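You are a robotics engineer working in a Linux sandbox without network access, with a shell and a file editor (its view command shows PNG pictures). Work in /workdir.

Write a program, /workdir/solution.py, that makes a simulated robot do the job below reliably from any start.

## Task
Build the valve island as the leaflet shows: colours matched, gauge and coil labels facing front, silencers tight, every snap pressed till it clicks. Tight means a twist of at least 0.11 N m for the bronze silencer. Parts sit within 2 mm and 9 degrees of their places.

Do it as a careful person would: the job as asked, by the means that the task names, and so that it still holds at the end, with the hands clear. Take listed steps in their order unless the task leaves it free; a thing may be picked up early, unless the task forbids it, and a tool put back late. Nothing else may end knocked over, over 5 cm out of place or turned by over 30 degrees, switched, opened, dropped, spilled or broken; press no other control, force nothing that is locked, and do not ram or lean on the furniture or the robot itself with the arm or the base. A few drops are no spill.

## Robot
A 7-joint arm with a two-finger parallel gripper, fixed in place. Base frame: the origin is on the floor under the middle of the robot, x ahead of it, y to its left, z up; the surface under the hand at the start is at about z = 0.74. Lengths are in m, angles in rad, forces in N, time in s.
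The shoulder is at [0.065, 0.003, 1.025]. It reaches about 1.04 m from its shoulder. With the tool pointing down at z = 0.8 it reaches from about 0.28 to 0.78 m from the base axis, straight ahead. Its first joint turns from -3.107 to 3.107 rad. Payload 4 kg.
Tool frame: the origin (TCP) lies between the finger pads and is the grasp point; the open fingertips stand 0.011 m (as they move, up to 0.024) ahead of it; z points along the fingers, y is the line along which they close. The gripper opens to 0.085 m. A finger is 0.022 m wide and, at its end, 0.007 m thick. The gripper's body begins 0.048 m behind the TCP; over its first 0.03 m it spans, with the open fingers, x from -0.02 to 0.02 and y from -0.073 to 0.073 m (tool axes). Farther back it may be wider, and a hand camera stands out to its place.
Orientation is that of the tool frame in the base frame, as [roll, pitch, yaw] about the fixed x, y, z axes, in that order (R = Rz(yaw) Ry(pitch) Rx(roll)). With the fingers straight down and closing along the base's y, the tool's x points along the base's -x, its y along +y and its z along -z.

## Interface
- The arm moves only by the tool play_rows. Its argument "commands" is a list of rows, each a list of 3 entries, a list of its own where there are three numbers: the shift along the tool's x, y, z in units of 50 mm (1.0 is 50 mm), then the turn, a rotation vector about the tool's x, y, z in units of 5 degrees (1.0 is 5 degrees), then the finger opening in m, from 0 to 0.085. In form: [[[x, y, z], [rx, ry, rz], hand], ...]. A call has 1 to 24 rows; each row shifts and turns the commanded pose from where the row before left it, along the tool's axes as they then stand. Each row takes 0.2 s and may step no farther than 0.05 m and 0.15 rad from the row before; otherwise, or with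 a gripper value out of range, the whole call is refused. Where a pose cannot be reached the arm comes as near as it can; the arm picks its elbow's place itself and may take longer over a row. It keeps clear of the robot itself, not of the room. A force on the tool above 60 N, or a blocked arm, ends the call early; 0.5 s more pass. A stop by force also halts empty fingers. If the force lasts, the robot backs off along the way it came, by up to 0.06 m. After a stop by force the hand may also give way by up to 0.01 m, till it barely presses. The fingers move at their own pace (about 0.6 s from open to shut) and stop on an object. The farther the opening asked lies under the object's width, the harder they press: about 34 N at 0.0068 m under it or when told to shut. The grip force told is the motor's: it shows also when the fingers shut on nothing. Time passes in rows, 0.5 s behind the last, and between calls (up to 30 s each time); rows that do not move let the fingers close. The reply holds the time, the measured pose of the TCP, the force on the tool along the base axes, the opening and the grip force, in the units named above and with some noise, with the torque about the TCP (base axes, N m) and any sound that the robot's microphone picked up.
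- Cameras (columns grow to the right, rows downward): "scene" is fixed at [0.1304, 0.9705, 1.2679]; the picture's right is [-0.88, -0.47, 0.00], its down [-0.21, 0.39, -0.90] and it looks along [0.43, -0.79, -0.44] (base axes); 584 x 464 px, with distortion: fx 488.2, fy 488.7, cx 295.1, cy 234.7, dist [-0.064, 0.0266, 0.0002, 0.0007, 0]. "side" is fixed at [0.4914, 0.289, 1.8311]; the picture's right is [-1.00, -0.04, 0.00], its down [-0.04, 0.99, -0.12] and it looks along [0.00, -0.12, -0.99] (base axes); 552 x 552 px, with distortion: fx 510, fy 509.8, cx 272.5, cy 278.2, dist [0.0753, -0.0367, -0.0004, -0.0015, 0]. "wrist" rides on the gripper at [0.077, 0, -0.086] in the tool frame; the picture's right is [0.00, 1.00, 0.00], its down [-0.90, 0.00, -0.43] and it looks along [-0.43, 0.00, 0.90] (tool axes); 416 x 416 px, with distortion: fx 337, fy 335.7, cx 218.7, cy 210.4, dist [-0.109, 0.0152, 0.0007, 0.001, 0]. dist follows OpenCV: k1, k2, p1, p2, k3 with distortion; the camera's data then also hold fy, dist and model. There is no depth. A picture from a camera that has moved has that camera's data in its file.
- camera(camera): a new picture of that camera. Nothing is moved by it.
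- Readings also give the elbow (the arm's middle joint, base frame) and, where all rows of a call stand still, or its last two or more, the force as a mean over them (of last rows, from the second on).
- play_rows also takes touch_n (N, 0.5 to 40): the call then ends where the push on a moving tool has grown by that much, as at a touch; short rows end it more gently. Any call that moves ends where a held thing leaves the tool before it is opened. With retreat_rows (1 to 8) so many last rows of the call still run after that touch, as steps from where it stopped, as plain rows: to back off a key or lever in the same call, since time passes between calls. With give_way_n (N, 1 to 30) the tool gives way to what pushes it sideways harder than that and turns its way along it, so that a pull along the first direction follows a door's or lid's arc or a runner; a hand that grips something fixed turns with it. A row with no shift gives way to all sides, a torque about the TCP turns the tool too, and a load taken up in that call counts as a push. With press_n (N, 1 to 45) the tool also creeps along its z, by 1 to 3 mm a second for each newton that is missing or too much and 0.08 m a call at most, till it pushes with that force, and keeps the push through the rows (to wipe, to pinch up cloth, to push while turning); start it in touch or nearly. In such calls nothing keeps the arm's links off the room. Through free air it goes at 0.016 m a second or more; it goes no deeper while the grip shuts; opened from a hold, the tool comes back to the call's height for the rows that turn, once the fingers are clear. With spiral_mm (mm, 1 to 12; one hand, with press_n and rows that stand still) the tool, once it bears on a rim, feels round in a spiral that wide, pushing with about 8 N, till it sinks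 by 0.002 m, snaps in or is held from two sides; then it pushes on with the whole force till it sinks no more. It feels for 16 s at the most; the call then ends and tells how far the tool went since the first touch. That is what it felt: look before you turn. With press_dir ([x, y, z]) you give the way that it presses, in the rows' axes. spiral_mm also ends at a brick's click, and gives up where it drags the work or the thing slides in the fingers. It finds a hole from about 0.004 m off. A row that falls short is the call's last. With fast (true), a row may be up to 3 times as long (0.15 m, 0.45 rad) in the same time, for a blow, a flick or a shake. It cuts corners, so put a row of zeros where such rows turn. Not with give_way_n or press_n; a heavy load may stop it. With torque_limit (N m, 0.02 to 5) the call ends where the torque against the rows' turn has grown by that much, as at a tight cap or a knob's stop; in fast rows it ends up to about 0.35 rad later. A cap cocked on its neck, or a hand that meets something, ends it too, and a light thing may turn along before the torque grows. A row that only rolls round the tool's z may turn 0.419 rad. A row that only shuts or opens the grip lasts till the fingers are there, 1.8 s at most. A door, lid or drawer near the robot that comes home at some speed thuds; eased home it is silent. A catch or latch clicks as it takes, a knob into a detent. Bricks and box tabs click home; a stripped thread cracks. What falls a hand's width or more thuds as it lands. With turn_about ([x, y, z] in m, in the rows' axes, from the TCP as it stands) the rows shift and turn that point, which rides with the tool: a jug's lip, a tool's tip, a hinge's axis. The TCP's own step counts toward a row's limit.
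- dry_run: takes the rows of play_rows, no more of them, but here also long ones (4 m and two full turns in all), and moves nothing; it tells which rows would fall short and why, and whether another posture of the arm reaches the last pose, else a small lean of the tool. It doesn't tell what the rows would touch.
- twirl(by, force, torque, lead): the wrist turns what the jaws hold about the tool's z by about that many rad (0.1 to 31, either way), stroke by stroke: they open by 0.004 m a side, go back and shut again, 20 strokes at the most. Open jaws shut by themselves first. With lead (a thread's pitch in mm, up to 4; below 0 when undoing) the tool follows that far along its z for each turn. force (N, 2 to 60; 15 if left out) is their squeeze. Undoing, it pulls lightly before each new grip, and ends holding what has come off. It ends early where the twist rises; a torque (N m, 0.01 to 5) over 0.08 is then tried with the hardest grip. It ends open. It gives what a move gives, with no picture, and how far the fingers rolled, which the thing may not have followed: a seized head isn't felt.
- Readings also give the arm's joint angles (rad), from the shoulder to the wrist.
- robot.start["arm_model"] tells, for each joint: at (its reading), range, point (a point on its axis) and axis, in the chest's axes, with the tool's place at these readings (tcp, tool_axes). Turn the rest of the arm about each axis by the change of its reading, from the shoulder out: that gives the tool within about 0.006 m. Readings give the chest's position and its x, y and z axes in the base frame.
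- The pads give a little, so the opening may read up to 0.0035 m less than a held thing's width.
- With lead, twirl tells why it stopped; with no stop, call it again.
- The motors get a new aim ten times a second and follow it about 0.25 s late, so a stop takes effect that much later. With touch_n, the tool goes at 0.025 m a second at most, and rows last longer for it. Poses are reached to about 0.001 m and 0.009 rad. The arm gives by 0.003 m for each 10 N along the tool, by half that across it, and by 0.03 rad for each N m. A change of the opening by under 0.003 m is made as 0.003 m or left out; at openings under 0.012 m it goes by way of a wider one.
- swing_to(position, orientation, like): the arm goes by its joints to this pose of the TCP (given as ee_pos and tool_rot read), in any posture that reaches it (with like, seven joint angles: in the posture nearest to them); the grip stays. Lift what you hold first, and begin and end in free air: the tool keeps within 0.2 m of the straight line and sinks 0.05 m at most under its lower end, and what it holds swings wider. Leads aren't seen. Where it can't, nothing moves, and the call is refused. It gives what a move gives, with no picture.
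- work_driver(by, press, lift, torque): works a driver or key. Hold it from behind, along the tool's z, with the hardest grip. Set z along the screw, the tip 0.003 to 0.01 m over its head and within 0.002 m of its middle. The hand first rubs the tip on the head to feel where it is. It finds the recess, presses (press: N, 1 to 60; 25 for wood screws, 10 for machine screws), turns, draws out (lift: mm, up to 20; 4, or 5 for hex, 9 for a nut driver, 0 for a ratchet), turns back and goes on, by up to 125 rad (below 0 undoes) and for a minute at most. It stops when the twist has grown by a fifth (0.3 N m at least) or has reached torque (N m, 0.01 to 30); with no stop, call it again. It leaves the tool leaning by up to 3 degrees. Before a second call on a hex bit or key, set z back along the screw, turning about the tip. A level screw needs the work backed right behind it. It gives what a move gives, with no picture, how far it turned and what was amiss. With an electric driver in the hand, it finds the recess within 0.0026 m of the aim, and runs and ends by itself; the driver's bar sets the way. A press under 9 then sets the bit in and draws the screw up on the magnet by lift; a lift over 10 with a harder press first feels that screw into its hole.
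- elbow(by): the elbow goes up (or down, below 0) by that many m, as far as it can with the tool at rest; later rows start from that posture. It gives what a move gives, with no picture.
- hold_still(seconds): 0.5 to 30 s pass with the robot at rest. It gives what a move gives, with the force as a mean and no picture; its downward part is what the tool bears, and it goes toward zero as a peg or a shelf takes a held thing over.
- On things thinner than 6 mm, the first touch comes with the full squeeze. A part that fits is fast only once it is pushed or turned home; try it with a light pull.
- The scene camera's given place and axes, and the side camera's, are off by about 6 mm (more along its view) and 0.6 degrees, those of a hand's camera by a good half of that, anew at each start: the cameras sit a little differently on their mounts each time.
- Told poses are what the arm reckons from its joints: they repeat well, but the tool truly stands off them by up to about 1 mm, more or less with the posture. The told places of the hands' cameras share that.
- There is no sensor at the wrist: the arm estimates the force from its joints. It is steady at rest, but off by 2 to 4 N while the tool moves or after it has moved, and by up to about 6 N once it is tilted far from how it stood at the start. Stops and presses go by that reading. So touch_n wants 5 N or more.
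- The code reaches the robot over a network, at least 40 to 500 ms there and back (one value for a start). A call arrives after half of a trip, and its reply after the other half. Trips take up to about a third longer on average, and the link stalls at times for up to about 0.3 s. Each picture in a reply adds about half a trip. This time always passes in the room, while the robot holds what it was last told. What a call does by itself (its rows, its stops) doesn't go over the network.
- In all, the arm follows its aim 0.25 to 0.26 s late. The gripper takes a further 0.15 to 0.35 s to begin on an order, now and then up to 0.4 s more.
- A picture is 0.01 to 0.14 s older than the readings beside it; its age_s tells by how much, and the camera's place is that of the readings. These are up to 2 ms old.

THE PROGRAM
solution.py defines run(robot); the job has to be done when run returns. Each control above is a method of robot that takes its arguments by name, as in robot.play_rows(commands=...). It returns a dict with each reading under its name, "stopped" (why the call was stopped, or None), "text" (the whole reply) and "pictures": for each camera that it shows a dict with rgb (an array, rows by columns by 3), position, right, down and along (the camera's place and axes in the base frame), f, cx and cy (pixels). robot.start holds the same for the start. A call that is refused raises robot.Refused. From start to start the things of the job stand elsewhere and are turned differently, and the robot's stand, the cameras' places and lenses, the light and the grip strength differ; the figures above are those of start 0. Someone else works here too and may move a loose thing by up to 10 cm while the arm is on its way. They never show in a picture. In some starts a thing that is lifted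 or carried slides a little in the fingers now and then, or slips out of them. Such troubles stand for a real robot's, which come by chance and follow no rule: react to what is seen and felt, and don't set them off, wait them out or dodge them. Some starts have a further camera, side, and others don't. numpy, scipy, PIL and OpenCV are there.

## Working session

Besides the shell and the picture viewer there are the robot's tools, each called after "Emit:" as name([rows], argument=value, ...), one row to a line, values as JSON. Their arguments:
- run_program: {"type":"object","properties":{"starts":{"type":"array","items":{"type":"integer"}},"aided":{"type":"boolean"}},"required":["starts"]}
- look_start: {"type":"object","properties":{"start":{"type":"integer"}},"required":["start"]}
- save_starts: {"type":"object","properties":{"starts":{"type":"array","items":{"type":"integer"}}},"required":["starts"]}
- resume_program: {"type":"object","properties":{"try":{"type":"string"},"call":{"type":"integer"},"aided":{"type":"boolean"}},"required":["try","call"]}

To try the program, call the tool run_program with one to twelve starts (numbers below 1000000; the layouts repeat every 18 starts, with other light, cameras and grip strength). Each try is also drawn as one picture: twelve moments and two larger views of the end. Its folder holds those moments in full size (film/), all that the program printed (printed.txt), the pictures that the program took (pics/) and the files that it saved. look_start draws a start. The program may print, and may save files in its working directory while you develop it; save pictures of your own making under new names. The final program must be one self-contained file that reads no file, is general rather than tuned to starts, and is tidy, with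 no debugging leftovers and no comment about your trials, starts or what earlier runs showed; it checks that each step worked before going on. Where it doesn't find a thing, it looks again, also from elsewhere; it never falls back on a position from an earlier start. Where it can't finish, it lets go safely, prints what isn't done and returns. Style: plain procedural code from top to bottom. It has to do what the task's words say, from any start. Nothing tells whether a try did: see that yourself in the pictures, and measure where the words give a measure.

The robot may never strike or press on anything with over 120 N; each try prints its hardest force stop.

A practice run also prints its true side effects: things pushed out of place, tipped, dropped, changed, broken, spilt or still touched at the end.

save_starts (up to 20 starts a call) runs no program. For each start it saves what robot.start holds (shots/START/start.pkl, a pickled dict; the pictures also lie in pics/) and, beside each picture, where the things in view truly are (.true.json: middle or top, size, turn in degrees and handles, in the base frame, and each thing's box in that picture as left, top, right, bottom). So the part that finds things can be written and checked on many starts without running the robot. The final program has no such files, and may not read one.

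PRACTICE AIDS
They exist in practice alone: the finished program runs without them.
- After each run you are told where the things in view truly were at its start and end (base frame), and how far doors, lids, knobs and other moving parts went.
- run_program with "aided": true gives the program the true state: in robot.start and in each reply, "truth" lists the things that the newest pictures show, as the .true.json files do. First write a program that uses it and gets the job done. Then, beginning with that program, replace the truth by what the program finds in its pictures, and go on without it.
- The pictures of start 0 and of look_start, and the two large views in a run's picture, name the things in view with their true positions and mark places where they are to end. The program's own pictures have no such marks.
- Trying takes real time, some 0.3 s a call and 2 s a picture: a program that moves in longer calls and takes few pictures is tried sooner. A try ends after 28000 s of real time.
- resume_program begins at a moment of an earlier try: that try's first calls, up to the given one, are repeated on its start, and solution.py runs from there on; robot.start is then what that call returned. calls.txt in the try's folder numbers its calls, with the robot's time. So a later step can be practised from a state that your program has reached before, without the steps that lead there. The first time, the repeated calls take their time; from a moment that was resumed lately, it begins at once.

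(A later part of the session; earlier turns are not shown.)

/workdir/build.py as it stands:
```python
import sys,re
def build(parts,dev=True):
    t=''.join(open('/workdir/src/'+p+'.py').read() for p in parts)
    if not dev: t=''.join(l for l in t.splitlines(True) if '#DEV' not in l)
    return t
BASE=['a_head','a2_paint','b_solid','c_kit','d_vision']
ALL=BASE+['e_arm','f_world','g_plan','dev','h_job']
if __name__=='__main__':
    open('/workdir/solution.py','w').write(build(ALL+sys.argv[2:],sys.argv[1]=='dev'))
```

```bash
cd /workdir && sed -n 860,1320p solution.py
```

```text
def is_convincing(trial):
    return trial["seen"] > 0.45 and trial["edges"] > 0.5 and trial["colours"] > 0.3 and trial["merit"] > 1.1


def collides(trial):
    """Whether a thing at this pose would lie within another."""
    points = carry_points(trial["pose"], trial["shape"]["skin"] - 2.5 * MM * trial["shape"]["skin_normal"])
    return any(np.mean(distance_to(t["shape"], carry_points(inverse(t["pose"]), points)) < 0) > 0.05
               for t in neighbours(trial, trial["shape"]["radius"])
               if "stand" not in KINDS[trial["kind"]] or t["kind"] != "holder")


def guesses_at(thing, view, pixel, level):
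    """The most likely poses of a thing that lies on a level and shows at a pixel."""
    s, kind, gains = thing["shape"], KINDS[thing["kind"]], view["gains"] * view["free"]
    steps = np.linspace(-1, 1, 13) * min(0.85 * s["radius"], 25 * MM)
    shifts = np.array([(x, y, 0) for x in steps for y in steps])
    guesses = []
    for side in kind["rests"] if thing["fallen"] else kind["rests"][:kind["usual"]]:
        height = carry_points(resting(s, side, 0, np.zeros(3)), s["middle"])[2]
        stand = kind.get("stand", 0) * MM * (side == DOWN)
        place = on_level(view, [pixel], level + stand + 1.3 * height)[0] - 1.3 * height * UP
        headings = [0] if kind["round"] and side in (DOWN, TOP) else np.arange(24) * 15 * DEG
        scored = []
        for heading in headings:
            a = resting(s, side, heading, place)
            points, area, face, _ = visible_skin({"shape": s, "pose": a}, view, [], 200)
            score = gains_at(view, gains, face, points + shifts[:, None]) @ area
            scored.append((score.max(), pose(shifts[score.argmax()]) @ a))
        guesses += [g for k, g in enumerate(scored) if g[0] >= max(scored[k - 1][0], scored[(k + 1) % len(scored)][0])]
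    guesses.sort(key=lambda g: -g[0])
    return [a for score, a in guesses[:5] if score > max(0, 0.6 * guesses[0][0])]


def blobs_of(view, paint, free, level):
    """Patches of a paint among the free pixels: their area in square metres, their middle pixel and their place."""
    gain = view["gains"][PAINT_INDEX[paint]]
    patch = ((gain[1] > 30) & free).astype(np.uint8)
    count, _, stats, centres = cv2.connectedComponentsWithStats(cv2.morphologyEx(patch, cv2.MORPH_OPEN, np.ones((3, 3))))
    if count < 2:
        return []
    places = on_level(view, centres[1:], level)
    areas = stats[1:, 4] * (np.linalg.norm(places - view["pose"][:3, 3], axis=1) / view["lens"][0, 0]) ** 2
    return [b for b in zip(areas, centres[1:], places) if b[0] > 40 * MM ** 2]


def find_rail(views):
    """The rail is known by its red and its blue label, four stations apart; returns whether it was found."""
    rail, level = STATE["things"]["rail"], STATE["bench"] + RAIL_TOP * MM
    red, blue = ([b[2] for v in views for b in blobs_of(v, c, ~cover_of(v, v["hand"]), level) if b[0] < 900 * MM ** 2]
                 for c in ("red", "blue"))
    best = (0.3, None)
    for a, b in [(a, b) for a in red for b in blue if abs(np.linalg.norm(a - b) - 0.184) < 0.012]:
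        guess = pose((a + b) / 2, [0, 0, np.arctan2(*(b - a)[1::-1])]) @ pose([0, 40 * MM, -RAIL_TOP * MM])
        best = max(best, (colour_match(dict(rail, pose=guess), views, [])[0], guess), key=lambda g: g[0])
    rail["pose"], rail["sure"] = best[1], best[1] is not None
    if rail["sure"]:
        refine(rail, [v for v in views if in_sight(rail, v)], [], FLAT, reaches=(8, 5, 3))
    return rail["sure"]


def calibrate(views):
    """Finds the camera's true place on the tool and the rail's pose from views of the rail; returns whether they suffice."""
    rail, marks = STATE["things"]["rail"], []
    for view in views:
        trial = dict(rail)
        if refine(trial, [view], [], [8 * MM] * 3 + [0.015] * 3, reaches=(12, 8, 5, 3, 2)) > 0.5:
            marks.append(edge_marks(view, trial, [], 1.5))
    if len(marks) < 4:
        return False
    first = rail["pose"]

    def unpack(x):
        return CAMERA_ON_TOOL @ pose(x[:3], x[3:6]), pose(x[6:9]) @ first @ pose(turn=[0, 0, x[9]])

    def errors(x):
        camera, a = unpack(x)
        return np.concatenate([mark_errors(m, pose(x[10 + 3 * k:13 + 3 * k]) @ a, m["view"]["tool"] @ camera)
                               for k, m in enumerate(marks)])

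    spread = np.array([4 * MM] * 3 + [0.008] * 3 + [20 * MM] * 3 + [0.1] + [0.03 * MM] * 3 * len(marks))
    x = np.zeros(len(spread))
    for tolerance in (10, 3, 1, 1):
        x = settle(errors, np.concatenate([m["weight"] for m in marks]), spread, x, tolerance)
    STATE["camera"], rail["pose"] = unpack(x)
    STATE["bench"] = rail["pose"][2, 3]
    return True


def find_leaflet(views):
    """The leaflet stands behind the rail: a white strip with bare bench before it and at its ends."""
    leaflet = STATE["things"]["leaflet"]
    strip = np.arange(-205, 206, 10)
    white = [(x, 0.57 * z - 1, z) for x in strip for z in (6, 12)]
    white += [(x, 0.57 * z, z) for x in (-204, 204) for z in range(20, 90, 6)]
    bare = [(x, y, 0) for x in strip for y in (-6, -14)]
    bare += [(x, 0.57 * z, z) for x in (-222, 222) for z in range(20, 90, 6)]
    points, sign = np.array(white + bare) * MM, np.array([1] * len(white) + [-1] * len(bare))
    shifts = np.array([(x, y, 0) for x in np.arange(-350, 351, 14) for y in np.arange(130, 381, 7)]) * MM
    maps = [(v, v["gains"] * ~cover_of(v, v["hand"] + known(leaflet))) for v in views]
    best = (-np.inf, None)
    for heading in np.arange(-24, 25, 2) * DEG:
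        spread = carry_points(on_rail(0, 0, 0), carry_points(pose(turn=[0, 0, heading]), points) + shifts[:, None])
        score = sum(gains_at(v, gains, (PAINT_INDEX["white"], 1), spread) @ sign for v, gains in maps)
        best = max(best, (score.max(), on_rail(0, 0, 0) @ pose(shifts[score.argmax()], [0, 0, heading])), key=lambda g: g[0])
    leaflet["pose"], leaflet["sure"] = best[1], True
    refine(leaflet, views, known(leaflet), FLAT, reaches=(8, 5, 3))


def accept(trial):
    """Takes a fit as the pose of a thing that was looked for."""
    thing = STATE["things"][trial["name"]]
    thing.update(pose=trial["pose"], sure=True, seen_at=STATE["pictures"],
                 unread=thing["kind"] == "plate" or thing["kind"] == "coil" and thing["fallen"])


def claim_patches(views, wanted, paint):
    """Gives the patches of a paint that no known thing explains to the wanted things that fit them."""
    tried = []
    for view in views:
        view["free"] = view["area"] & ~cover_of(view, view["hand"] + known())
    while any(t["paint"] == paint for t in wanted):
        blobs = [(k, *b) for k, v in enumerate(views) for b in blobs_of(v, paint, v["free"], STATE["bench"] + 15 * MM)]
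        blobs = [b for b in blobs if sum(np.linalg.norm(b[3] - p) < 12 * MM for _, p in tried) < 2
                 and all(k != b[0] or np.linalg.norm(b[3] - p) > 5 * MM for k, p in tried)]
        if not blobs or len(tried) > 30:
            return
        k, area, pixel, place = max(blobs, key=lambda b: b[1])
        tried.append((k, place))
        near = [t for t in wanted if t["paint"] == paint and t["shape"]["radius"] ** 2 > area / 5
                and (not t["sure"] or np.linalg.norm(middle_of(t) - place) < 0.14)]
        near = {t["kind"]: t for t in sorted(near, key=lambda t: (not t["sure"], t["fallen"]))}
        trials = [assess(t, a, views) for t in near.values() for a in guesses_at(t, views[k], pixel, STATE["bench"])]
        if trials and 0.9 < max(t["merit"] for t in trials) < 1.6:
            rough = max(trials, key=lambda t: t["merit"])
            view = clearest_first(views, rough, neighbours(rough))[0]
            guesses = guesses_at(rough, view, project(view, middle_of(rough)), STATE["bench"])
            trials += [assess(rough, a, views) for a in guesses]
        trials = [t for t in trials
                  if is_convincing(t) and (not t["sure"] or t["seen"] > 0.8 and t["merit"] > 1.4) and not collides(t)]
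        if trials:
            best = max(trials, key=lambda t: t["merit"] + 10 * t["shape"]["radius"])
            accept(best)
            wanted[:] = [t for t in wanted if t["name"] != best["name"]]
            for view in views:
                view["free"] &= ~cover_of(view, [best])


def lose(thing, fallen=False):
    """Gives up a thing's pose, so that it is looked for anew."""
    thing.update(last=middle_of(thing), pose=None, sure=False, fallen=thing["fallen"] or fallen)


def update_world(views):
    """Confirms the loose things that the pictures should show, and looks for those that are missing or may have moved."""
    wanted = []
    for thing in [t for t in STATE["things"].values() if not t["fixed"]]:
        if thing["pose"] is not None and any(in_sight(thing, v) for v in views):
            trial = assess(thing, thing["pose"], views)
            if is_convincing(trial):
                better = trial if trial["seen"] > 0.7 else thing
                thing.update(pose=better["pose"], sure=True, seen_at=STATE["pictures"])
                continue
            if trial["seen"] > 0.6:
                thing["sure"] = False
                if trial["colours"] < -0.3:
                    lose(thing)
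        wanted.append(thing)
    for paint in ["bronze"] + COLOURS + ["black", "white"]:
        claim_patches(views, wanted, paint)


def levels_under(view, pixel, heights):
    """The heights of the surfaces on which a thing that shows at a pixel may lie."""
    places = np.vstack([on_level(view, [pixel], STATE["bench"] + z * MM) for z in range(8, 104, 6)])
    x, y = cells_of(places).T
    gap = places[:, 2] - heights[y, x]
    over_bench = (heights[y, x] - STATE["bench"])[(gap > 0) & (gap < 30 * MM)]
    return STATE["bench"] + 6 * MM * np.unique(np.round(over_bench / (6 * MM)))


def find_fallen(thing, views):
    """Looks for a part in any pose, also on top of other things, at patches of its colour that nothing else explains."""
    paint = "blue" if thing["kind"] == "fitting" else thing["paint"]
    thing["fallen"], heights, blobs, trials = True, height_map(1, thing), [], []
    for view in views:
        view["free"] = view["area"] & ~cover_of(view, view["hand"]) & ~cover_of(view, known(), paint)
        blobs += [(view, *blob) for blob in blobs_of(view, paint, view["free"], STATE["bench"] + 15 * MM)]
    for view, _, pixel, _ in sorted(blobs, key=lambda b: -b[1])[:6]:
        for level in levels_under(view, pixel, heights):
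            for guess in guesses_at(thing, view, pixel, level):
                trial = assess(thing, guess, views, FREE)
                if trial["merit"] > 0.4:
                    trials.append(assess(thing, trial["pose"], views, FREE))
        trials = [t for t in trials if is_convincing(t) and not collides(t)]
        if any(t["merit"] > 1.5 for t in trials):
            break
    if trials:
        accept(max(trials, key=lambda t: t["merit"]))


def tell_from_twins(thing, views):
    """A coil looks much the same when it is turned, and a cap when it is turned over: takes the pose that fits best."""
    twins = []
    if thing["kind"] == "coil" and not thing["fallen"]:
        twins = [pose(turn=[0, 0, k * 90 * DEG]) for k in range(4)]
    if thing["kind"] == "cap" and thing["fallen"]:
        twins = [pose(), pose(2 * thing["shape"]["middle"], [np.pi, 0, 0])]
    if twins:
        trials = [assess(thing, thing["pose"] @ twin, views) for twin in twins]
        thing["pose"] = max(trials, key=lambda t: t["merit"])["pose"]


def read_label(thing, view):
    """Turns a part's pose round if its label reads upside down; returns whether the label was legible."""
    frame, lines = LABELS[thing["kind"]]
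    text = np.zeros((120, 200), np.float32)
    for words, width, low, high in lines:
        letters = np.zeros((200, 600), np.uint8)
        cv2.putText(letters, words, (10, 150), cv2.FONT_HERSHEY_SIMPLEX, 4, 255, 14)
        left, top, columns, rows = cv2.boundingRect(letters)
        patch = text[round(60 - 8 * high):round(60 - 8 * low), round(100 - 4 * width):round(100 + 4 * width)]
        patch[:] = cv2.resize(letters[top:top + rows, left:left + columns], patch.shape[::-1], interpolation=cv2.INTER_AREA)
    left, top, columns, rows = cv2.boundingRect(text.astype(np.uint8))
    text = cv2.Sobel(cv2.GaussianBlur(text, (0, 0), 3), cv2.CV_32F, 1, 0)
    text = text[top - 4:top + rows + 4, left - 4:left + columns + 4]
    x, y = np.meshgrid(np.arange(-columns / 2 - 14, columns / 2 + 14), np.arange(rows / 2 + 16, -rows / 2 - 16, -1))
    points, poses, scores = np.stack([x, y, 0 * x], -1) * MM / 8, [], []
    for turn in (0, np.pi):
        label = thing["pose"] @ frame @ pose(turn=[0, 0, turn])
        ink = -sample(view["rgb"], project(view, carry_points(label, points))).mean(2)
        poses.append(label @ inverse(frame))
        scores.append(cv2.matchTemplate(cv2.Sobel(ink, cv2.CV_32F, 1, 0), text, cv2.TM_CCOEFF_NORMED).max())
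    facing = unit(view["pose"][:3, 3] - label[:3, 3]) @ label[:3, 2]
    legible = facing > 0.3 and max(scores) > 0.35 and np.ptp(scores) > 0.15
    if legible:
        thing["pose"] = poses[np.argmax(scores)]
    return legible
# ---------------------------------------------------------------- room for the hand

MAP_CORNER, MAP_SIZE = np.array([-0.1, -1.0]), np.array([1500, 2200])
TALLEST_PART, TRAVEL_MARGIN = 60 * MM, 12


def cells_of(points):
    return np.clip((points[:, :2] - MAP_CORNER) / MM + 0.5, 0, MAP_SIZE - 1).astype(np.int32)


def height_map(margin, but=None):
    """How high things stand over each square mm of the bench, when they are widened by a margin in mm."""
    heights = np.full(MAP_SIZE[::-1], STATE["bench"], np.float32)
    things = [t for t in STATE["things"].values() if t["pose"] is not None and t is not but]
    solids = [carry_points(t["pose"], q["corners"]) for t in things for q in t["shape"]["solids"] if not q["flat"]]
    for corners in sorted(solids, key=lambda c: c[:, 2].max()):
        outline = cv2.convexHull(cells_of(corners))
        cv2.fillConvexPoly(heights, outline, corners[:, 2].max())
        cv2.polylines(heights, [outline], True, corners[:, 2].max(), 2 * margin)
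    return heights


def headroom(heights, tool, points):
    """By how much points that ride with the tool stand above the map."""
    points = carry_points(tool, points)
    x, y = cells_of(points).T
    return (points[:, 2] - heights[y, x]).min()


def moving_points():
    """Points of the hand and of what it holds, in the tool frame."""
    held = STATE["held"]
    if held:
        skin = np.vstack([held["shape"]["skin"], held["shape"]["corners"]])
        return np.vstack([hand_shape(held["width"])["points"], carry_points(held["in_hand"], skin)])
    return np.vstack([hand_shape(opening)["points"] for opening in (0.02, FULL_OPENING)])


def way_between(start, goal):
    """Poses along a straight line, turning the way round that the wrist allows; every fourth is a row's end."""
    headings = [bearing_of(a[:3, 3]) + wrapped(heading_of(a) - bearing_of(a[:3, 3])) for a in (start, goal)]
    first, last = (pose(turn=[0, 0, -h]) @ placed(a, 0) for a, h in zip((start, goal), headings))
    tilt, turn, shift = turn_of(last @ inverse(first)), headings[1] - headings[0], (goal - start)[:3, 3]
    rows = int(max(np.linalg.norm(shift) / 0.04, np.hypot(turn, np.linalg.norm(tilt)) / 0.13)) + 1
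    return [pose(start[:3, 3] + s * shift, [0, 0, headings[0] + s * turn]) @ pose(turn=s * tilt) @ first
            for s in np.arange(1, 4 * rows + 1) / (4 * rows)]


def lifted_clear(way, heights, points):
    """The ends of the way's rows, lifted so that the hand rises, passes over everything and sinks again."""
    needed = np.array([a[2, 3] + max(0, TRAVEL_MARGIN * MM - headroom(heights, a, points)) for a in way])
    levels = np.array([needed[max(0, k - 3):k + 4].max() for k in range(0, len(way), 4)])
    levels = np.minimum(np.maximum.accumulate(levels), np.maximum.accumulate(levels[::-1])[::-1])
    return [raised(a, level - a[2, 3]) for a, level in zip(way[::4], levels)] + [raised(way[-1], needed[-1] - way[-1][2, 3])]


def travel(goal):
    """Takes the tool to the goal, or as low above it as is safe; gently with a part, and opening if it has none."""
    heights, points = np.maximum(height_map(TRAVEL_MARGIN), STATE["bench"] + TALLEST_PART), moving_points()
    start = STATE["tool"]
    middle = (start + goal)[:3, 3] / 2
    nearer = pose(STATE["shoulder"], [0, 0, bearing_of(middle)]) @ pose([0.45, 0, 0])
    heading = np.mean([wrapped(heading_of(a) - bearing_of(a[:3, 3])) for a in (start, goal)]) + bearing_of(middle)
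    via = tool_pose([*nearer[:2, 3], middle[2]], heading)
    way = lifted_clear([start] + way_between(start, goal), heights, points)
    if not all(in_reach(a) for a in way[2:-2]):
        way = lifted_clear([start] + way_between(start, via) + way_between(via, goal), heights, points)
    if way[0][2, 3] > start[2, 3] + 4 * MM:
        move(raised(start, min(way[0][2, 3] - start[2, 3], 0.02)), step=0.01)
        move(way[0], step=0.025)
    if not STATE["held"]:
        STATE["opening"] = FULL_OPENING
    reply = move(*way[1:], step=0.022 if STATE["held"] else 0.045)
    off = inverse(way[-1]) @ STATE["tool"]
    if np.linalg.norm(off[:3, 3]) > 0.012 or np.linalg.norm(turn_of(off)) > 0.06:
        raise Trouble(f"the arm did not get there ({reply['stopped']})")


# ---------------------------------------------------------------- choosing a grasp

# From roomy to tight: how much wider than the part the fingers open, their margin to other things, and the cost.
FITS = [(12, 5, 0.0), (9, 3, 0.5), (7, 2, 1.2), (5, 1, 3.0)]
STEEPEST, STOP_COST = 62 * DEG, 4.0
GRASPS = {}


def grasps_of(thing):
    """All ways to hold a part, as poses of the tool in the part's frame."""
    if thing["kind"] not in GRASPS:
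        s, grasps = thing["shape"], GRASPS.setdefault(thing["kind"], [])
        for axis, width, points, deepest, cost in KINDS[thing["kind"]]["grips"]:
            closing, first, second = np.roll(np.eye(3), -axis, 0)
            hand = hand_shape((width + FITS[-1][0]) * MM)["points"]
            hand = hand[hand[:, 2] > -0.085]
            angles, depths = np.arange(24) * 15 * DEG, range(deepest, -1, -3)
            for angle, flip, rank, depth in product(angles, (1, -1), range(len(points)), depths):
                along = np.cos(angle) * first + np.sin(angle) * second
                tool = pose(np.array(points[rank]) * MM + along * (depth * MM - tip_reach(width * MM)))
                tool[:3, :3] = np.c_[np.cross(flip * closing, along), flip * closing, along]
                bite = depth + 11 * min(abs(np.sin(angle)), abs(np.cos(angle)))
                x, y, z = carry_points(inverse(tool), s["skin"]).T / MM
                under_pads = (np.abs(x) < 11) & (np.abs(y) > width / 2 - 0.6) & (z < tip_reach(width * MM) / MM)
                if (bite >= 3 and s["skin_area"][under_pads].sum() > 50 * MM ** 2
                        and distance_to(s, carry_points(tool, hand)).min() > 1 * MM):
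                    grasps.append({"tool": tool, "width": width * MM,
                                   "cost": cost + 0.4 * rank + (deepest - depth) ** 2 / 40})
    return GRASPS[thing["kind"]]


def tool_cost(tool, width, maps, steepest=STEEPEST):
    """How awkward it is to have the hand at a pose round a part of this width, and how far it can open there."""
    lean = np.arccos(min(1, -tool[2, 2]))
    if lean < steepest and abs(tool[2, 1]) < 0.4 and in_reach(tool) and in_reach(raised(tool, 0.07)):
        twist = wrapped(heading_of(tool) - bearing_of(tool[:3, 3]))
        for (spare, _, cost), heights in zip(FITS, maps):
            if all(headroom(heights, tool, hand_shape(w)["points"]) > 1.4 * MM for w in (width, width + spare * MM)):
                return cost + (lean / 0.6) ** 2 + (twist / 2.5) ** 2 + 10 * tool[2, 1] ** 2, width + spare * MM
    return np.inf, width


def ways_to_hold(thing, at, maps, steepest=STEEPEST):
    """For each grasp, the cost of using it on the part at a pose, the opening and that pose; round parts may spin."""
    grasps = grasps_of(thing)
    costs, details = np.full(len(grasps), np.inf), [None] * len(grasps)
    axes = np.array([g["tool"][:3, :3] for g in grasps])
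    for spin in np.arange(24) * 15 * DEG if KINDS[thing["kind"]]["round"] else [0]:
        a = at @ pose(turn=[0, 0, spin])
        rise = a[2, :3] @ axes
        for k in np.flatnonzero((rise[:, 2] < -np.cos(steepest)) & (np.abs(rise[:, 1]) < 0.4)):
            cost, opening = tool_cost(a @ grasps[k]["tool"], grasps[k]["width"], maps, steepest)
            if cost < costs[k]:
                costs[k], details[k] = cost, (a, opening)
    return costs, details


def cost_of_coming(thing, tool):
    """The cost of turning the hand to a pose, and of taking a part there in a way that has failed before."""
    turns = [np.linalg.norm(turn_of(inverse(a) @ tool)) for a in [STATE["tool"]] + thing["misses"]]
    return 0.15 * turns[0] + np.exp(-np.array(turns[1:])).sum()


def free_site(thing):
    """A place on the bench, in easy reach and far from other things, where a part can be set down."""
    room = cv2.distanceTransform((height_map(1, thing) < STATE["bench"] + 1 * MM).astype(np.uint8), cv2.DIST_L2, 5) * MM
    spots = np.array([pose(turn=[0, 0, bearing])[:3, 0] * radius + STATE["shoulder"]
                      for bearing in np.arange(-44, 59, 2) * DEG for radius in np.arange(0.36, 0.6, 0.02)])
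    spots[:, 2] = STATE["bench"]
    spots = spots[on_work_area(spots) & (spots[:, 0] > 0.34)]
    x, y = cells_of(spots).T
    radius = np.linalg.norm((spots - STATE["shoulder"])[:, :2], axis=1)
    return spots[np.argmax(np.minimum(room[y, x], 0.1) - 0.15 * np.abs(radius - 0.48)
                           - 0.05 * np.linalg.norm(spots - middle_of(thing), axis=1))]


def pinch_of(thing, tool, width):
    """Centres the fingers on a part: the tool's pose, the width between the pads, and how much a small miss changes that."""
    x, y, z = carry_points(inverse(tool) @ thing["pose"], thing["shape"]["skin"]).T
    beyond = np.maximum(np.abs(x) - 11 * MM, z - tip_reach(width))
    least, between, most = (y[beyond <= max(miss * MM, beyond.min())] for miss in (-2, 0, 2))
    return tool @ pose([0, (between.min() + between.max()) / 2, 0]), np.ptp(between), np.ptp(most) - np.ptp(least)


def plan_rough_move(thing, maps):
    """Where no proper grasp has room: a pinch across the part's middle that takes it to a free site as it lies."""
    points = carry_points(thing["pose"], thing["shape"]["skin"])
    narrowest = min(grip[1] for grip in KINDS[thing["kind"]]["grips"]) * MM
    middle, site, best = np.average(points, 0, thing["shape"]["skin_area"]), free_site(thing), (np.inf, None)
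    foot, swing = np.array([*middle[:2], points[:, 2].min()]), bearing_of(site) - bearing_of(middle)
    carries = [pose(site, [0, 0, swing + turn * DEG]) @ pose(-foot) for turn in (0, 50, -50, 100, -100, 150, -150)]
    headings, leans = range(-180, 180, 10), range(-45, 61, 15)
    for heading, lean, aside, depth in product(headings, leans, (0, 5, -5), (7, 4, 1, -0.5, -2, -4)):
        tool = tool_pose(middle, heading * DEG, lean * DEG) @ pose([aside * MM, 0, depth * MM - tip_reach(narrowest)])
        tool, width, doubt = pinch_of(thing, tool, narrowest)
        grasp = inverse(thing["pose"]) @ tool
        cost, opening = tool_cost(tool, width, maps)
        cost += 40 * width + 700 * doubt + 0.1 * abs(aside) + (7 - depth) ** 2 / 20 + cost_of_coming(thing, tool)
        if (cost < best[0] and width < 0.072 and headroom(maps[-1], tool, hand_shape(narrowest)["points"]) > 1 * MM
                and distance_to(thing["shape"], carry_points(grasp, hand_shape(opening)["points"])).min() > 0):
            carry = next((c for c in carries if np.isfinite(tool_cost(c @ tool, width, maps)[0])), None)
            if carry is not None:
                best = (cost, {"grasp": grasp, "width": narrowest, "widest": opening, "home": False, "steady": True,
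                               "from": thing["pose"], "opening": opening, "to": carry @ thing["pose"], "release": opening})
    return best[1]


def stops_of(thing, seat):
    """Poses in which a part can be let go on its way, each with the pose in which it then comes to rest."""
    kind, site, stops = KINDS[thing["kind"]], free_site(thing), []
    for side in kind["stops"]:
        rest = max(kind["rests"], key=lambda r: np.dot(r, side))
        for turn in [0] if kind["round"] and side in (DOWN, TOP) else np.arange(8) * 45 * DEG:
            if side == DOWN and "stand" in kind:
                stops.append([seat @ pose(turn=[0, 0, turn])] * 2)
            else:
                stops.append([resting(thing["shape"], s, turn_of(seat)[2] + turn, site) for s in (side, rest)])
    return stops


def plan_move(thing, seat):
    """The best next move for a part: to its seat, or to a stop from which it can be taken better.

    The plan holds the grasp, the part's poses before and after, the fingers' openings at both ends, whether the move
    takes the part home, and whether it stays as it is let go. Without a seat the part is only moved out of the way.
    None if the fingers have no room."""
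    grasps = grasps_of(thing)
    maps = [height_map(margin, thing) for _, margin, _ in FITS]
    if seat is None:
        return plan_rough_move(thing, maps)
    own = np.array([g["cost"] for g in grasps])
    start, picks = ways_to_hold(thing, thing["pose"], maps)
    for k in np.flatnonzero(np.isfinite(start)):
        start[k] += own[k] + cost_of_coming(thing, picks[k][0] @ grasps[k]["tool"])
    steepest = STEEPEST if thing["kind"] in ("silencer", "gauge", "fitting") else 32 * DEG
    end, details = ways_to_hold(thing, seat, maps, steepest)
    totals, ends, steady = [start + 1.5 * end + (np.inf if thing["unread"] else 0)], [details], [True]
    if totals[0].min() > STOP_COST + 2 and np.isfinite(start).any():
        put, take = [], []
        for released, settled in stops_of(thing, seat):
            costs, details = ways_to_hold(thing, released, maps)
            ends.append(details)
            steady.append(np.allclose(released, settled))
            put.append(costs + STOP_COST)
            take.append(own + (costs if steady[-1] else ways_to_hold(thing, settled, maps)[0]))
```

```bash
cd /workdir && sed -n 1320,1790p solution.py
```

```text
            take.append(own + (costs if steady[-1] else ways_to_hold(thing, settled, maps)[0]))
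        between = np.array([np.min(costs + put, 1) for costs in take])
        onward = np.min(take + 1.5 * end, 1)
        for _ in range(2):
            onward = np.minimum(onward, (between + onward).min(1))
        totals += list(start + put + onward[:, None])
    stop, k = np.unravel_index(np.argmin(totals), np.shape(totals))
    if not np.isfinite(totals[stop][k]):
        return plan_rough_move(thing, maps)
    return {"grasp": grasps[k]["tool"], "width": grasps[k]["width"], "widest": grasps[k]["width"] + 2.5 * MM,
            "from": picks[k][0], "opening": picks[k][1], "to": ends[stop][k][0], "release": ends[stop][k][1],
            "home": stop == 0, "steady": steady[stop]}
# ---------------------------------------------------------------- looking

def look_at(target, turn=0.0, distance=0.28):
    """A picture of a place, with the hand turned aside by an angle if the arm allows it."""
    tools = [tool_for_view(target, bearing_of(target) + t, lean * DEG, distance)
             for t in (turn, turn / 2, 0) for lean in (10, 25, 40)]
    travel(next((t for t in tools if in_reach(t)), tools[-1]))
    return take_view()


def survey_poses(shift=0.0):
    """Poses from which the camera sees the whole bench, beginning on the hand's side."""
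    lanes = [0.41, 0.07, -0.27] if STATE["tool"][1, 3] > 0.07 else [-0.27, 0.07, 0.41]
    near = [tool_for_view(np.array([0.38, y + shift, STATE["bench"]]), 0, 0, 0.44) for y in lanes]
    far = [tool_for_view(np.array([0.68, y + shift, STATE["bench"]]), 0, 33 * DEG, 0.38) for y in lanes[::-1]]
    return [tool for tool in near + far if in_reach(tool)]


def look_over_rail(distance):
    """Close pictures of the rail from different sides."""
    front, views = turn_of(on_rail(0, 0, 0))[2] + 90 * DEG, []
    for x, heading, lean in [(-100, 70, 0), (-100, -10, 25), (0, 0, 0), (100, 10, 25), (100, -70, 0)]:
        tools = [tool_for_view(on_rail(k * x, 0, RAIL_TOP)[:3, 3], front + heading * DEG, lean * DEG, distance)
                 for k in (1, 0.5, 0, -0.5)]
        travel(next((t for t in tools if in_reach(t)), tools[-1]))
        views.append(take_view())
    return views


def survey():
    """Finds the rail, measures the camera's place by it, and finds everything else."""
    rail, views, close = STATE["things"]["rail"], [], []
    swing_to_any(survey_poses())
    for shift, distance in [(0, 0.2), (0.12, 0.24), (-0.12, 0.22)]:
        for tool in survey_poses(shift):
            travel(tool)
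            views.append(take_view())
        if find_rail(views):
            find_leaflet(views)
            close += look_over_rail(distance)
            if calibrate(close):
                break
    else:
        raise Trouble("the rail was not found")
    for view in views + close:
        view["pose"] = view["tool"] @ STATE["camera"]
        weigh_colours(view)
    refine(STATE["things"]["leaflet"], views, [rail], FLAT)
    update_world(views + close)


def search_for(thing):
    """Looks for a part: first round the place where it was last, then over the whole bench."""
    if thing["last"] is not None:
        place, views = np.array([*thing["last"][:2], STATE["bench"]]), []
        for turn, distance in [(0, 0.28), (70 * DEG, 0.3), (-70 * DEG, 0.3)]:
            views.append(look_at(place, turn, distance))
            update_world(list(views))
            if thing["sure"]:
                return
        find_fallen(thing, views)
    for shift in (0, 0.15):
        views = []
        for tool in survey_poses(shift):
            if thing["sure"]:
                return
            travel(tool)
            views.append(take_view())
            update_world(views[-1:])
        if not thing["sure"]:
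            find_fallen(thing, views)
    if not thing["sure"]:
        raise Trouble("it was not found")


def look_at_label(thing):
    """A picture of a part's label, as square on as the arm can take it; None if the label faces the bench."""
    label = thing["pose"] @ LABELS[thing["kind"]][0]
    tools = [tool_for_view(label[:3, 3], heading * DEG, lean * DEG, 0.2)
             for heading in range(-180, 180, 20) for lean in (-20, 0, 25, 55)]
    tools = [tool for tool in tools if in_reach(tool) and (tool @ STATE["camera"])[:3, 2] @ label[:3, 2] < -0.35]
    if not tools:
        return None
    travel(min(tools, key=lambda tool: (tool @ STATE["camera"])[:3, 2] @ label[:3, 2] + 0.05 * abs(heading_of(tool))))
    return take_view()


def look_in_seat(thing, at, height):
    """Draws the hand back and looks how a part stands in its seat; returns whether it is at most some mm over its place."""
    kind = KINDS[thing["kind"]]
    travel(STATE["tool"])
    views = [take_view()]
    for turn in (50 * DEG, -50 * DEG, None):
        trials = [assess(thing, raised(at, h * MM), views, SEATED) for h in np.arange(0, kind["entry"] + 1, 4)]
        best = max(trials, key=lambda t: t["merit"])
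        for trial in [t for t in trials if is_convincing(t) and t["merit"] > best["merit"] - 0.2]:
            off = inverse(at) @ trial["pose"]
            angle = np.arccos(min(1, off[2, 2])) if kind["round"] else np.linalg.norm(turn_of(off))
            if np.linalg.norm(off[:2, 3]) < 2 * MM and off[2, 3] < (height + 2) * MM and angle < 7 * DEG:
                thing["pose"] = raised(at, np.clip(off[2, 3], 0, height * MM))
                return True
        if turn:
            views = views[-1:] + [look_at(middle_of(best), turn, 0.18)]
    if not is_convincing(best):
        lose(thing, fallen=True)
        raise Trouble("it is not in its seat")
    thing["pose"] = best["pose"]
    return False


# ---------------------------------------------------------------- handling

SIDEWAYS_PUSH, TIGHT, THREAD_PITCH = 14, 0.17, 1.3


def make_room(thing):
    """Moves the loose part that lies nearest to a part out of the way."""
    loose = [t for t in neighbours(thing, 0.06) if not t["fixed"] and t["kind"] not in ("holder", "silencer", "gauge")]
    if not loose:
        raise Trouble("the fingers have no room to take it")
    gaps = [np.linalg.norm(middle_of(t) - middle_of(thing)) - t["shape"]["radius"] + 0.02 * len(t["misses"]) for t in loose]
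    other = loose[np.argmin(gaps)]
    plan = approach(other, None)
    take_hold(other, plan)
    set_down(plan["to"], plan["release"])


def approach(thing, seat):
    """Brings the hand over a part and looks once more; returns a plan that fits the newest picture."""
    plan = None
    for _ in range(6):
        if thing["pose"] is None:
            search_for(thing)
        plan = plan or plan_move(thing, seat)
        if plan:
            travel(plan["from"] @ plan["grasp"])
        views = [take_view() if plan else look_at(middle_of(thing))]
        update_world(views)
        if thing["seen_at"] != STATE["pictures"]:
            thing["misses"].append(STATE["tool"])
            if thing["pose"] is not None:
                lose(thing)
            plan = None
            continue
        tell_from_twins(thing, views)
        if thing["unread"] and not read_label(thing, views[0]):
            view = look_at_label(thing)
            thing["unread"] = view is None or not read_label(thing, view)
        else:
            thing["unread"] = False
        plan = plan_move(thing, seat)
        if plan is None and seat is None:
            break
        if plan is None:
            make_room(thing)
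            continue
        tool = plan["from"] @ plan["grasp"]
        shift, turn = (tool - STATE["tool"])[:2, 3], turn_of(inverse(tool) @ STATE["tool"])
        if np.linalg.norm(shift) < 0.015 and np.linalg.norm(turn) < 0.2:
            return plan
    thing["misses"].append(STATE["tool"])
    raise Trouble("no way to take it was found")


def line_up(tool):
    """Moves the tool, at its present height, to straight above a pose."""
    move(raised(tool, STATE["tool"][2, 3] - tool[2, 3]), step=0.01)


def take_hold(thing, plan):
    """Lowers the open fingers round a part and shuts them; their width tells whether they have it."""
    tool = plan["from"] @ plan["grasp"]
    STATE["opening"] = min(plan["opening"], FULL_OPENING)
    line_up(tool)
    if lower_to(tool) > 3 * MM:
        thing["misses"].append(tool)
        raise Trouble("the fingers met something on the way down")
    set_fingers(plan["width"] - 10 * MM)
    if not plan["width"] - 5 * MM < STATE["width"] < plan["widest"]:
        thing["misses"].append(tool)
        set_fingers(plan["opening"])
        raise Trouble("the fingers did not shut on it")
    left_over = (inverse(STATE["tool"]) @ tool)[:3, 3] * [1, 0, 1]
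    thing.update(in_hand=pose(left_over) @ inverse(plan["grasp"]), width=plan["width"], pose=None, sure=False,
                 taken=(plan["from"], plan["opening"]))
    STATE["held"] = thing


def resists_pull():
    """Whether the held part stays where it is under a light pull."""
    before = STATE["tool"]
    move(raised(before, 10 * MM), step=2 * MM, touch_n=8)
    return (STATE["tool"] - before)[2, 3] < 3 * MM


def let_go(at, opening):
    """Takes the push off the held part, which is now at a pose, and opens the fingers."""
    press_down(2, 3)
    STATE["held"].update(pose=at, sure=True)
    STATE["held"] = None
    set_fingers(opening)


def check_grip(view):
    """Measures in a picture how the held part sits in the fingers; the stranger a slide, the better it has to fit."""
    thing, tool, trials = STATE["held"], view["tool"], []
    still = [0.2 * MM] * 3 + [0.005] * 3
    sunk = [0.2 * MM, 0.2 * MM, 3 * MM] + [0.005] * 3
    slid = [2 * MM, 0.3 * MM, 3 * MM, 0.005, 0.02, 0.005]
    turned = [2 * MM, 0.3 * MM, 3 * MM, 0.005, 0.1, 0.005]
    cases = [(0, 0, still, 0), (2, 0, sunk, 0.08), (7, 0, sunk, 0.1), (14, 0, sunk, 0.15), (22, 0, sunk, 0.2),
             (0, 0, slid, 0.22), (8, 0, slid, 0.25), (3, 15, turned, 0.35), (3, -15, turned, 0.35)]
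    for drop, turn, spread, doubt in cases:
        guess = raised(tool @ pose(turn=[0, turn * DEG, 0]) @ thing["in_hand"], -drop * MM)
        trial = dict(thing, pose=guess, shadowed=True)
        reaches = (2.5, 1.5) if spread is still else (10, 6, 4, 2.5, 1.5)
        edges = refine(trial, [view], known(), spread, None if spread is sunk else tool, reaches)
        trials.append((edges + 0.6 * colour_match(trial, [view], known())[0] - doubt, trial))
    merit, trial = max(trials, key=lambda t: t[0])
    if merit > 0.6:
        thing["in_hand"] = inverse(tool) @ trial["pose"]


def set_down(at, opening):
    """Sets the held part down at a pose on the bench or in a holder."""
    thing = STATE["held"]
    travel(at @ inverse(thing["in_hand"]))
    view = take_view()
    check_grip(view)
    tool = at @ inverse(thing["in_hand"])
    line_up(tool)
    lower_to(raised(tool, 8 * MM))
    lower_to(raised(tool, -3 * MM), 6, 2 * MM)
    sink(5)
    let_go(at, opening)


def aim_at(seat, at, view):
    """The seat's pose as the camera sees it from here, which takes out the small errors of the arm."""
    support = dict(seat["on"])
    held = dict(STATE["held"], pose=view["tool"] @ STATE["held"]["in_hand"])
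    edges = refine(support, [view], known(support) + [held], [1 * MM] * 2 + [1e-5] * 4, reaches=(4, 2.5, 1.5))
    shift = (support["pose"] - seat["on"]["pose"])[:3, 3]
    return pose(shift) @ at if edges > 0.5 else at


def feed_in(kind, tool):
    """Lowers the held part into its seat, feeling round for it where it meets a rim; returns whether it has entered."""
    before = raised(tool, (kind["entry"] + 4) * MM)
    if lower_to(before) < 2 * MM:
        move_exactly(before)
        lower_to(raised(tool, -3 * MM), 6, 3 * MM)
    sink(7)
    limit = max((kind["entry"] + kind["sits"]) / 2, kind["entry"] - 4) * MM
    if (STATE["tool"] - tool)[2, 3] > limit:
        if "sank" in str(press_down(10, slant=0, spiral_mm=5)["stopped"]):
            limit = kind["entry"] * MM
    return -4 * MM < (STATE["tool"] - tool)[2, 3] < limit


def push_home(forces):
    """Pushes harder and harder until it clicks."""
    clicks = STATE["clicks"]
    for force in forces:
        if STATE["clicks"] == clicks:
            press_down(force)


def put_in(seat, plan):
    """Feeds the held part into its seat and pushes it; returns whether it clicked."""
    thing, clicks = STATE["held"], STATE["clicks"]
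    kind = KINDS[thing["kind"]]
    for _ in range(3):
        travel(plan["to"] @ inverse(thing["in_hand"]))
        view = take_view()
        check_grip(view)
        tool = aim_at(seat, plan["to"], view) @ inverse(thing["in_hand"])
        line_up(tool)
        if feed_in(kind, tool) or STATE["clicks"] > clicks:
            if STATE["clicks"] == clicks and plan["home"]:
                push_home(kind["push"] if tool[2, 2] < -np.cos(33 * DEG) else np.minimum(kind["push"][:1], SIDEWAYS_PUSH))
            let_go(plan["to"], plan["release"])
            return STATE["clicks"] > clicks
        press_down(2, 3)
        if resists_pull():
            let_go(plan["to"], plan["release"])
            return False
    raise Trouble("it did not go into its seat")


def best_from_above(thing, point, width, leans=(0, 15)):
    """The least awkward pose of the hand with its fingertips at a point."""
    maps = [height_map(margin, thing) for _, margin, _ in FITS]
    tools = [tool_pose(point, heading * DEG, lean * DEG) @ pose([0, 0, -tip_reach(width)])
             for heading in range(-135, 136, 15) for lean in leans]
    return min(tools, key=lambda tool: tool_cost(tool, width, maps)[0] + (not in_reach(tool)))


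def press_from_above(thing):
    """Presses on a part with shut fingertips; returns whether it clicked."""
    kind, clicks = KINDS[thing["kind"]], STATE["clicks"]
    tool = best_from_above(thing, carry_points(thing["pose"], np.array(kind["crown"]) * MM), 0)
    travel(tool)
    set_fingers(0)
    line_up(tool)
    if lower_to(raised(tool, -2 * MM), 6, 3 * MM) < 9 * MM:
        sink(7)
        push_home((20, 32, 44))
        press_down(2, 3)
    return STATE["clicks"] > clicks


def screw_tight(thing):
    """Screws a silencer that stands on its thread down until the twist has risen; returns whether it has."""
    tool = best_from_above(thing, carry_points(thing["pose"], [0, 0, 24 * MM]), 0.02, [0])
    travel(tool)
    STATE["opening"] = 0.03
    line_up(tool)
    if lower_to(tool) > 3 * MM:
        return False
    move_exactly(tool)
    for _ in range(3):
        reply = take_reading(STATE["robot"].twirl(by=20, torque=TIGHT, lead=THREAD_PITCH))
        if "torque asked" in str(reply["stopped"]):
            return True
    return False


# ---------------------------------------------------------------- the job

NOMINAL_BENCH, TRIES = 0.74, 6


def leaflet_steps():
    """The seats of all parts, step by step."""
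    things = STATE["things"]

    def seat(name, kind, paint, x, y, z, on="rail"):
        return {"name": name, "kind": kind, "paint": paint, "place": (x, y, z), "on": things[on], "part": None, "tries": 0}

    deck = RAIL_TOP + DECK
    return [[seat("blanking plate", "plate", "black", STATIONS["black"], 0, RAIL_TOP)]
            + [seat(f"{c} valve", "valve", c, STATIONS[c], 0, RAIL_TOP) for c in COLOURS],
            [seat(f"coil on the {c} valve", "coil", "black", STATIONS[c], POST_Y, deck, f"{c} valve") for c in COLOURS],
            [seat(f"{c} cap", "cap", c, STATIONS[c], POST_Y, deck + COIL_HEIGHT, f"{c} valve") for c in COLOURS],
            [seat(f"{side} silencer", "silencer", "bronze", *port, RAIL_TOP)
             for side, port in zip(("back", "front"), EXHAUST_PORTS)],
            [seat("push-in fitting", "fitting", "white", *FITTING_PORT, RAIL_TOP),
             seat("gauge", "gauge", "black", *GAUGE_PORT, RAIL_TOP)]]


def choose_part(seat):
    """The loose part for a seat: one that is at the seat already or lost, else the nearest that has made least trouble."""
    def rating(thing):
        if thing["pose"] is None:
            return len(thing["misses"]) - 0.5
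        away = np.linalg.norm((thing["pose"] - on_rail(*seat["place"]))[:3, 3])
        return -1 if away < 0.04 else away + len(thing["misses"])

    return min((t for t in STATE["things"].values()
                if (t["kind"], t["paint"]) == (seat["kind"], seat["paint"]) and not t["fixed"]), key=rating)


def bring_to_seat(thing, seat):
    """Takes a part to its seat, by way of stops on the bench where it has to be turned over; returns whether it is fast."""
    at = on_rail(*seat["place"])
    for _ in range(6):
        plan = approach(thing, at)
        take_hold(thing, plan)
        if np.linalg.norm((plan["from"] - at)[:3, 3]) < 8 * MM and resists_pull():
            let_go(plan["to"] if plan["home"] else at, plan["opening"])
            return True
        if plan["home"]:
            return put_in(seat, plan)
        if np.allclose(plan["to"][:3, 3], at[:3, 3]):
            put_in(seat, plan)
        else:
            set_down(plan["to"], plan["release"])
        if not plan["steady"]:
            lose(thing, fallen=True)
    raise Trouble("it could not be turned upright")


def fill_seat(seat):
    """Mounts a part in a seat, makes it fast and checks it."""
    thing = choose_part(seat)
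    kind = KINDS[thing["kind"]]
    fast = bring_to_seat(thing, seat)
    at = thing["pose"]
    if thing["kind"] == "silencer":
        if not (look_in_seat(thing, at, kind["sits"]) and screw_tight(thing)):
            raise Trouble("it did not screw tight")
    elif kind["push"] and not fast:
        look_in_seat(thing, at, kind["sits"])
        if np.linalg.norm((thing["pose"] - at)[:2, 3]) > 3.5 * MM or not press_from_above(thing):
            raise Trouble("it did not click")
    if not look_in_seat(thing, at, 0):
        raise Trouble("it does not sit right down")
    thing["fixed"], seat["part"] = True, thing


def make_safe():
    """Puts a held part back where it was taken, or else down where the hand is, and lifts the hand clear."""
    for put_back in (True, True, False):
        try:
            if STATE["held"] and put_back:
                set_down(*STATE["held"]["taken"])
            if STATE["held"]:
                lower_to(placed(STATE["tool"], [*STATE["tool"][:2, 3], STATE["bench"]]), 6)
                let_go(STATE["tool"] @ STATE["held"]["in_hand"], STATE["width"] + 8 * MM)
            travel(STATE["tool"])
            return
        except Exception as trouble:
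            print(f"While getting clear: {trouble}.")


def build_island(steps):
    """Fills the seats step by step; a step that cannot be finished ends the work."""
    seats = sum(steps, [])
    while True:
        step = next((step for step in steps if not all(s["part"] for s in step)), [])
        seat = min((s for s in step if not s["part"]), key=lambda s: s["tries"] // 2, default=None)
        if seat is None or seat["tries"] == TRIES:
            return
        seat["tries"], pops = seat["tries"] + 1, STATE["pops"]
        try:
            fill_seat(seat)
        except Exception as trouble:
            print(f"{seat['name'].capitalize()}: {trouble}.")
            make_safe()
        for below in [s for s in seats if s["part"] is seat["on"] and STATE["pops"] > pops]:
            print(f"{below['name'].capitalize()}: it came loose.")
            below["part"]["fixed"], below["part"] = False, None


def run(robot):
    STATE.update(robot=robot, opening=FULL_OPENING, camera=CAMERA_ON_TOOL, bench=NOMINAL_BENCH, things=list_things(),
                 held=None, clicks=0, pops=0, pictures=0)
    take_reading(robot.start)
    measure_arm(robot.start)
    steps = leaflet_steps()
    try:
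        survey()
        build_island(steps)
        move(raised(STATE["tool"], 0.08))
    except Exception as trouble:
        print(f"Stopped: {trouble}.")
        make_safe()
    undone = [seat["name"] for seat in sum(steps, []) if not seat["part"]]
    print(f"Not done: {', '.join(undone)}." if undone else "The valve island is built.")
```

```bash
cd /workdir && tail -c 200 src/f_world.py | cat -A | tail -4; echo ----; head -3 src/g_plan.py | cat -A | cut -c1-100; echo ----; tail -3 src/g_plan.py | cat -A | cut -c1-100; echo ----; head -3 src/dev.py | cat -A | cut -c1-100; tail -3 src/dev.py | cat -A | cut -c1-100; echo ---; head -3 src/h_job.py | cat -A | cut -c1-100
```

```text
    legible = facing > 0.3 and max(scores) > 0.35 and np.ptp(scores) > 0.15$
    if legible:$
        thing["pose"] = poses[np.argmax(scores)]$
    return legible$
----
# ---------------------------------------------------------------- room for the hand$
$
MAP_CORNER, MAP_SIZE = np.array([-0.1, -1.0]), np.array([1500, 2200])$
----
            "from": picks[k][0], "opening": picks[k][1], "to": ends[stop][k][0], "release": ends[sto
            "cost": totals[stop][k],  #DEV$
            "home": stop == 0, "steady": steady[stop]}$
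----
import pickle, time  #DEV$
DEV = {"n": 0, "tag": "", "t0": time.time(), "truth": {}}  #DEV$
def dev_reading(r):  #DEV$
    log("  grip", round(edges, 2), ((carry_points(a, m) - carry_points(thing["in_hand"], m)) / MM).r
def dev_check(thing, t):  #DEV$
    log("  check", ecs(t), ((middle_of(t) - middle_of(thing)) / MM).round(1), (turn_of(t["pose"] @ i
---
# ---------------------------------------------------------------- looking$
$
def look_at(target, turn=0.0, distance=0.28):$
```

```bash
cd /workdir && printf '\n\n' >> src/f_world.py && printf '\n\n' >> src/g_plan.py && python build.py final && python -c "import solution" && grep -n -B3 '^# -----' solution.py | cut -c1-100 | head -70; grep -c DEV solution.py; grep -n "open(\|pickle\|truth" solution.py; md5sum solution.py
```

```text
18-UP = np.array([0.0, 0.0, 1.0])
19-
20-
21:# ---------------------------------------------------------------- poses
--
62-    return v / np.maximum(np.linalg.norm(v, axis=-1, keepdims=True), 1e-12)
63-
64-
65:# ---------------------------------------------------------------- paints
--
87-PAINT_TOP, PAINT_SIDE = np.array(list(PAINTS.values())).transpose(1, 0, 2)
88-
89-
90:# ---------------------------------------------------------------- solids
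--
199-    return depth, paint, normal
200-
201-
202:# ---------------------------------------------------------------- the kit
--
281-    return shape([prism(strip + (14.85 * k, 25.7 * k), -210, 210, "white", axis=0) for k in rang
282-
283-
284:# ---------------------------------------------------------------- the hand
--
315-    return HAND_SHAPES[key]
316-
317-
318:# ---------------------------------------------------------------- pictures
--
460-    return agreement
461-
462-
463:# ---------------------------------------------------------------- the arm
--
620-    return placed(tool, target - carry_points(tool @ STATE["camera"], [0, 0, distance]))
621-
622-
623:# ---------------------------------------------------------------- what lies where
--
1097-    return legible
1098-
1099-
1100:# ---------------------------------------------------------------- room for the hand
--
1175-        raise Trouble(f"the arm did not get there ({reply['stopped']})")
1176-
1177-
1178:# ---------------------------------------------------------------- choosing a grasp
--
1333-            "home": stop == 0, "steady": steady[stop]}
1334-
1335-
1336:# ---------------------------------------------------------------- looking
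--
1443-    return False
1444-
1445-
1446:# ---------------------------------------------------------------- handling
--
1661-    return False
1662-
1663-
1664:# ---------------------------------------------------------------- the job
0
4862d934415dc4faa3f4dc66edd991e2  solution.py
```

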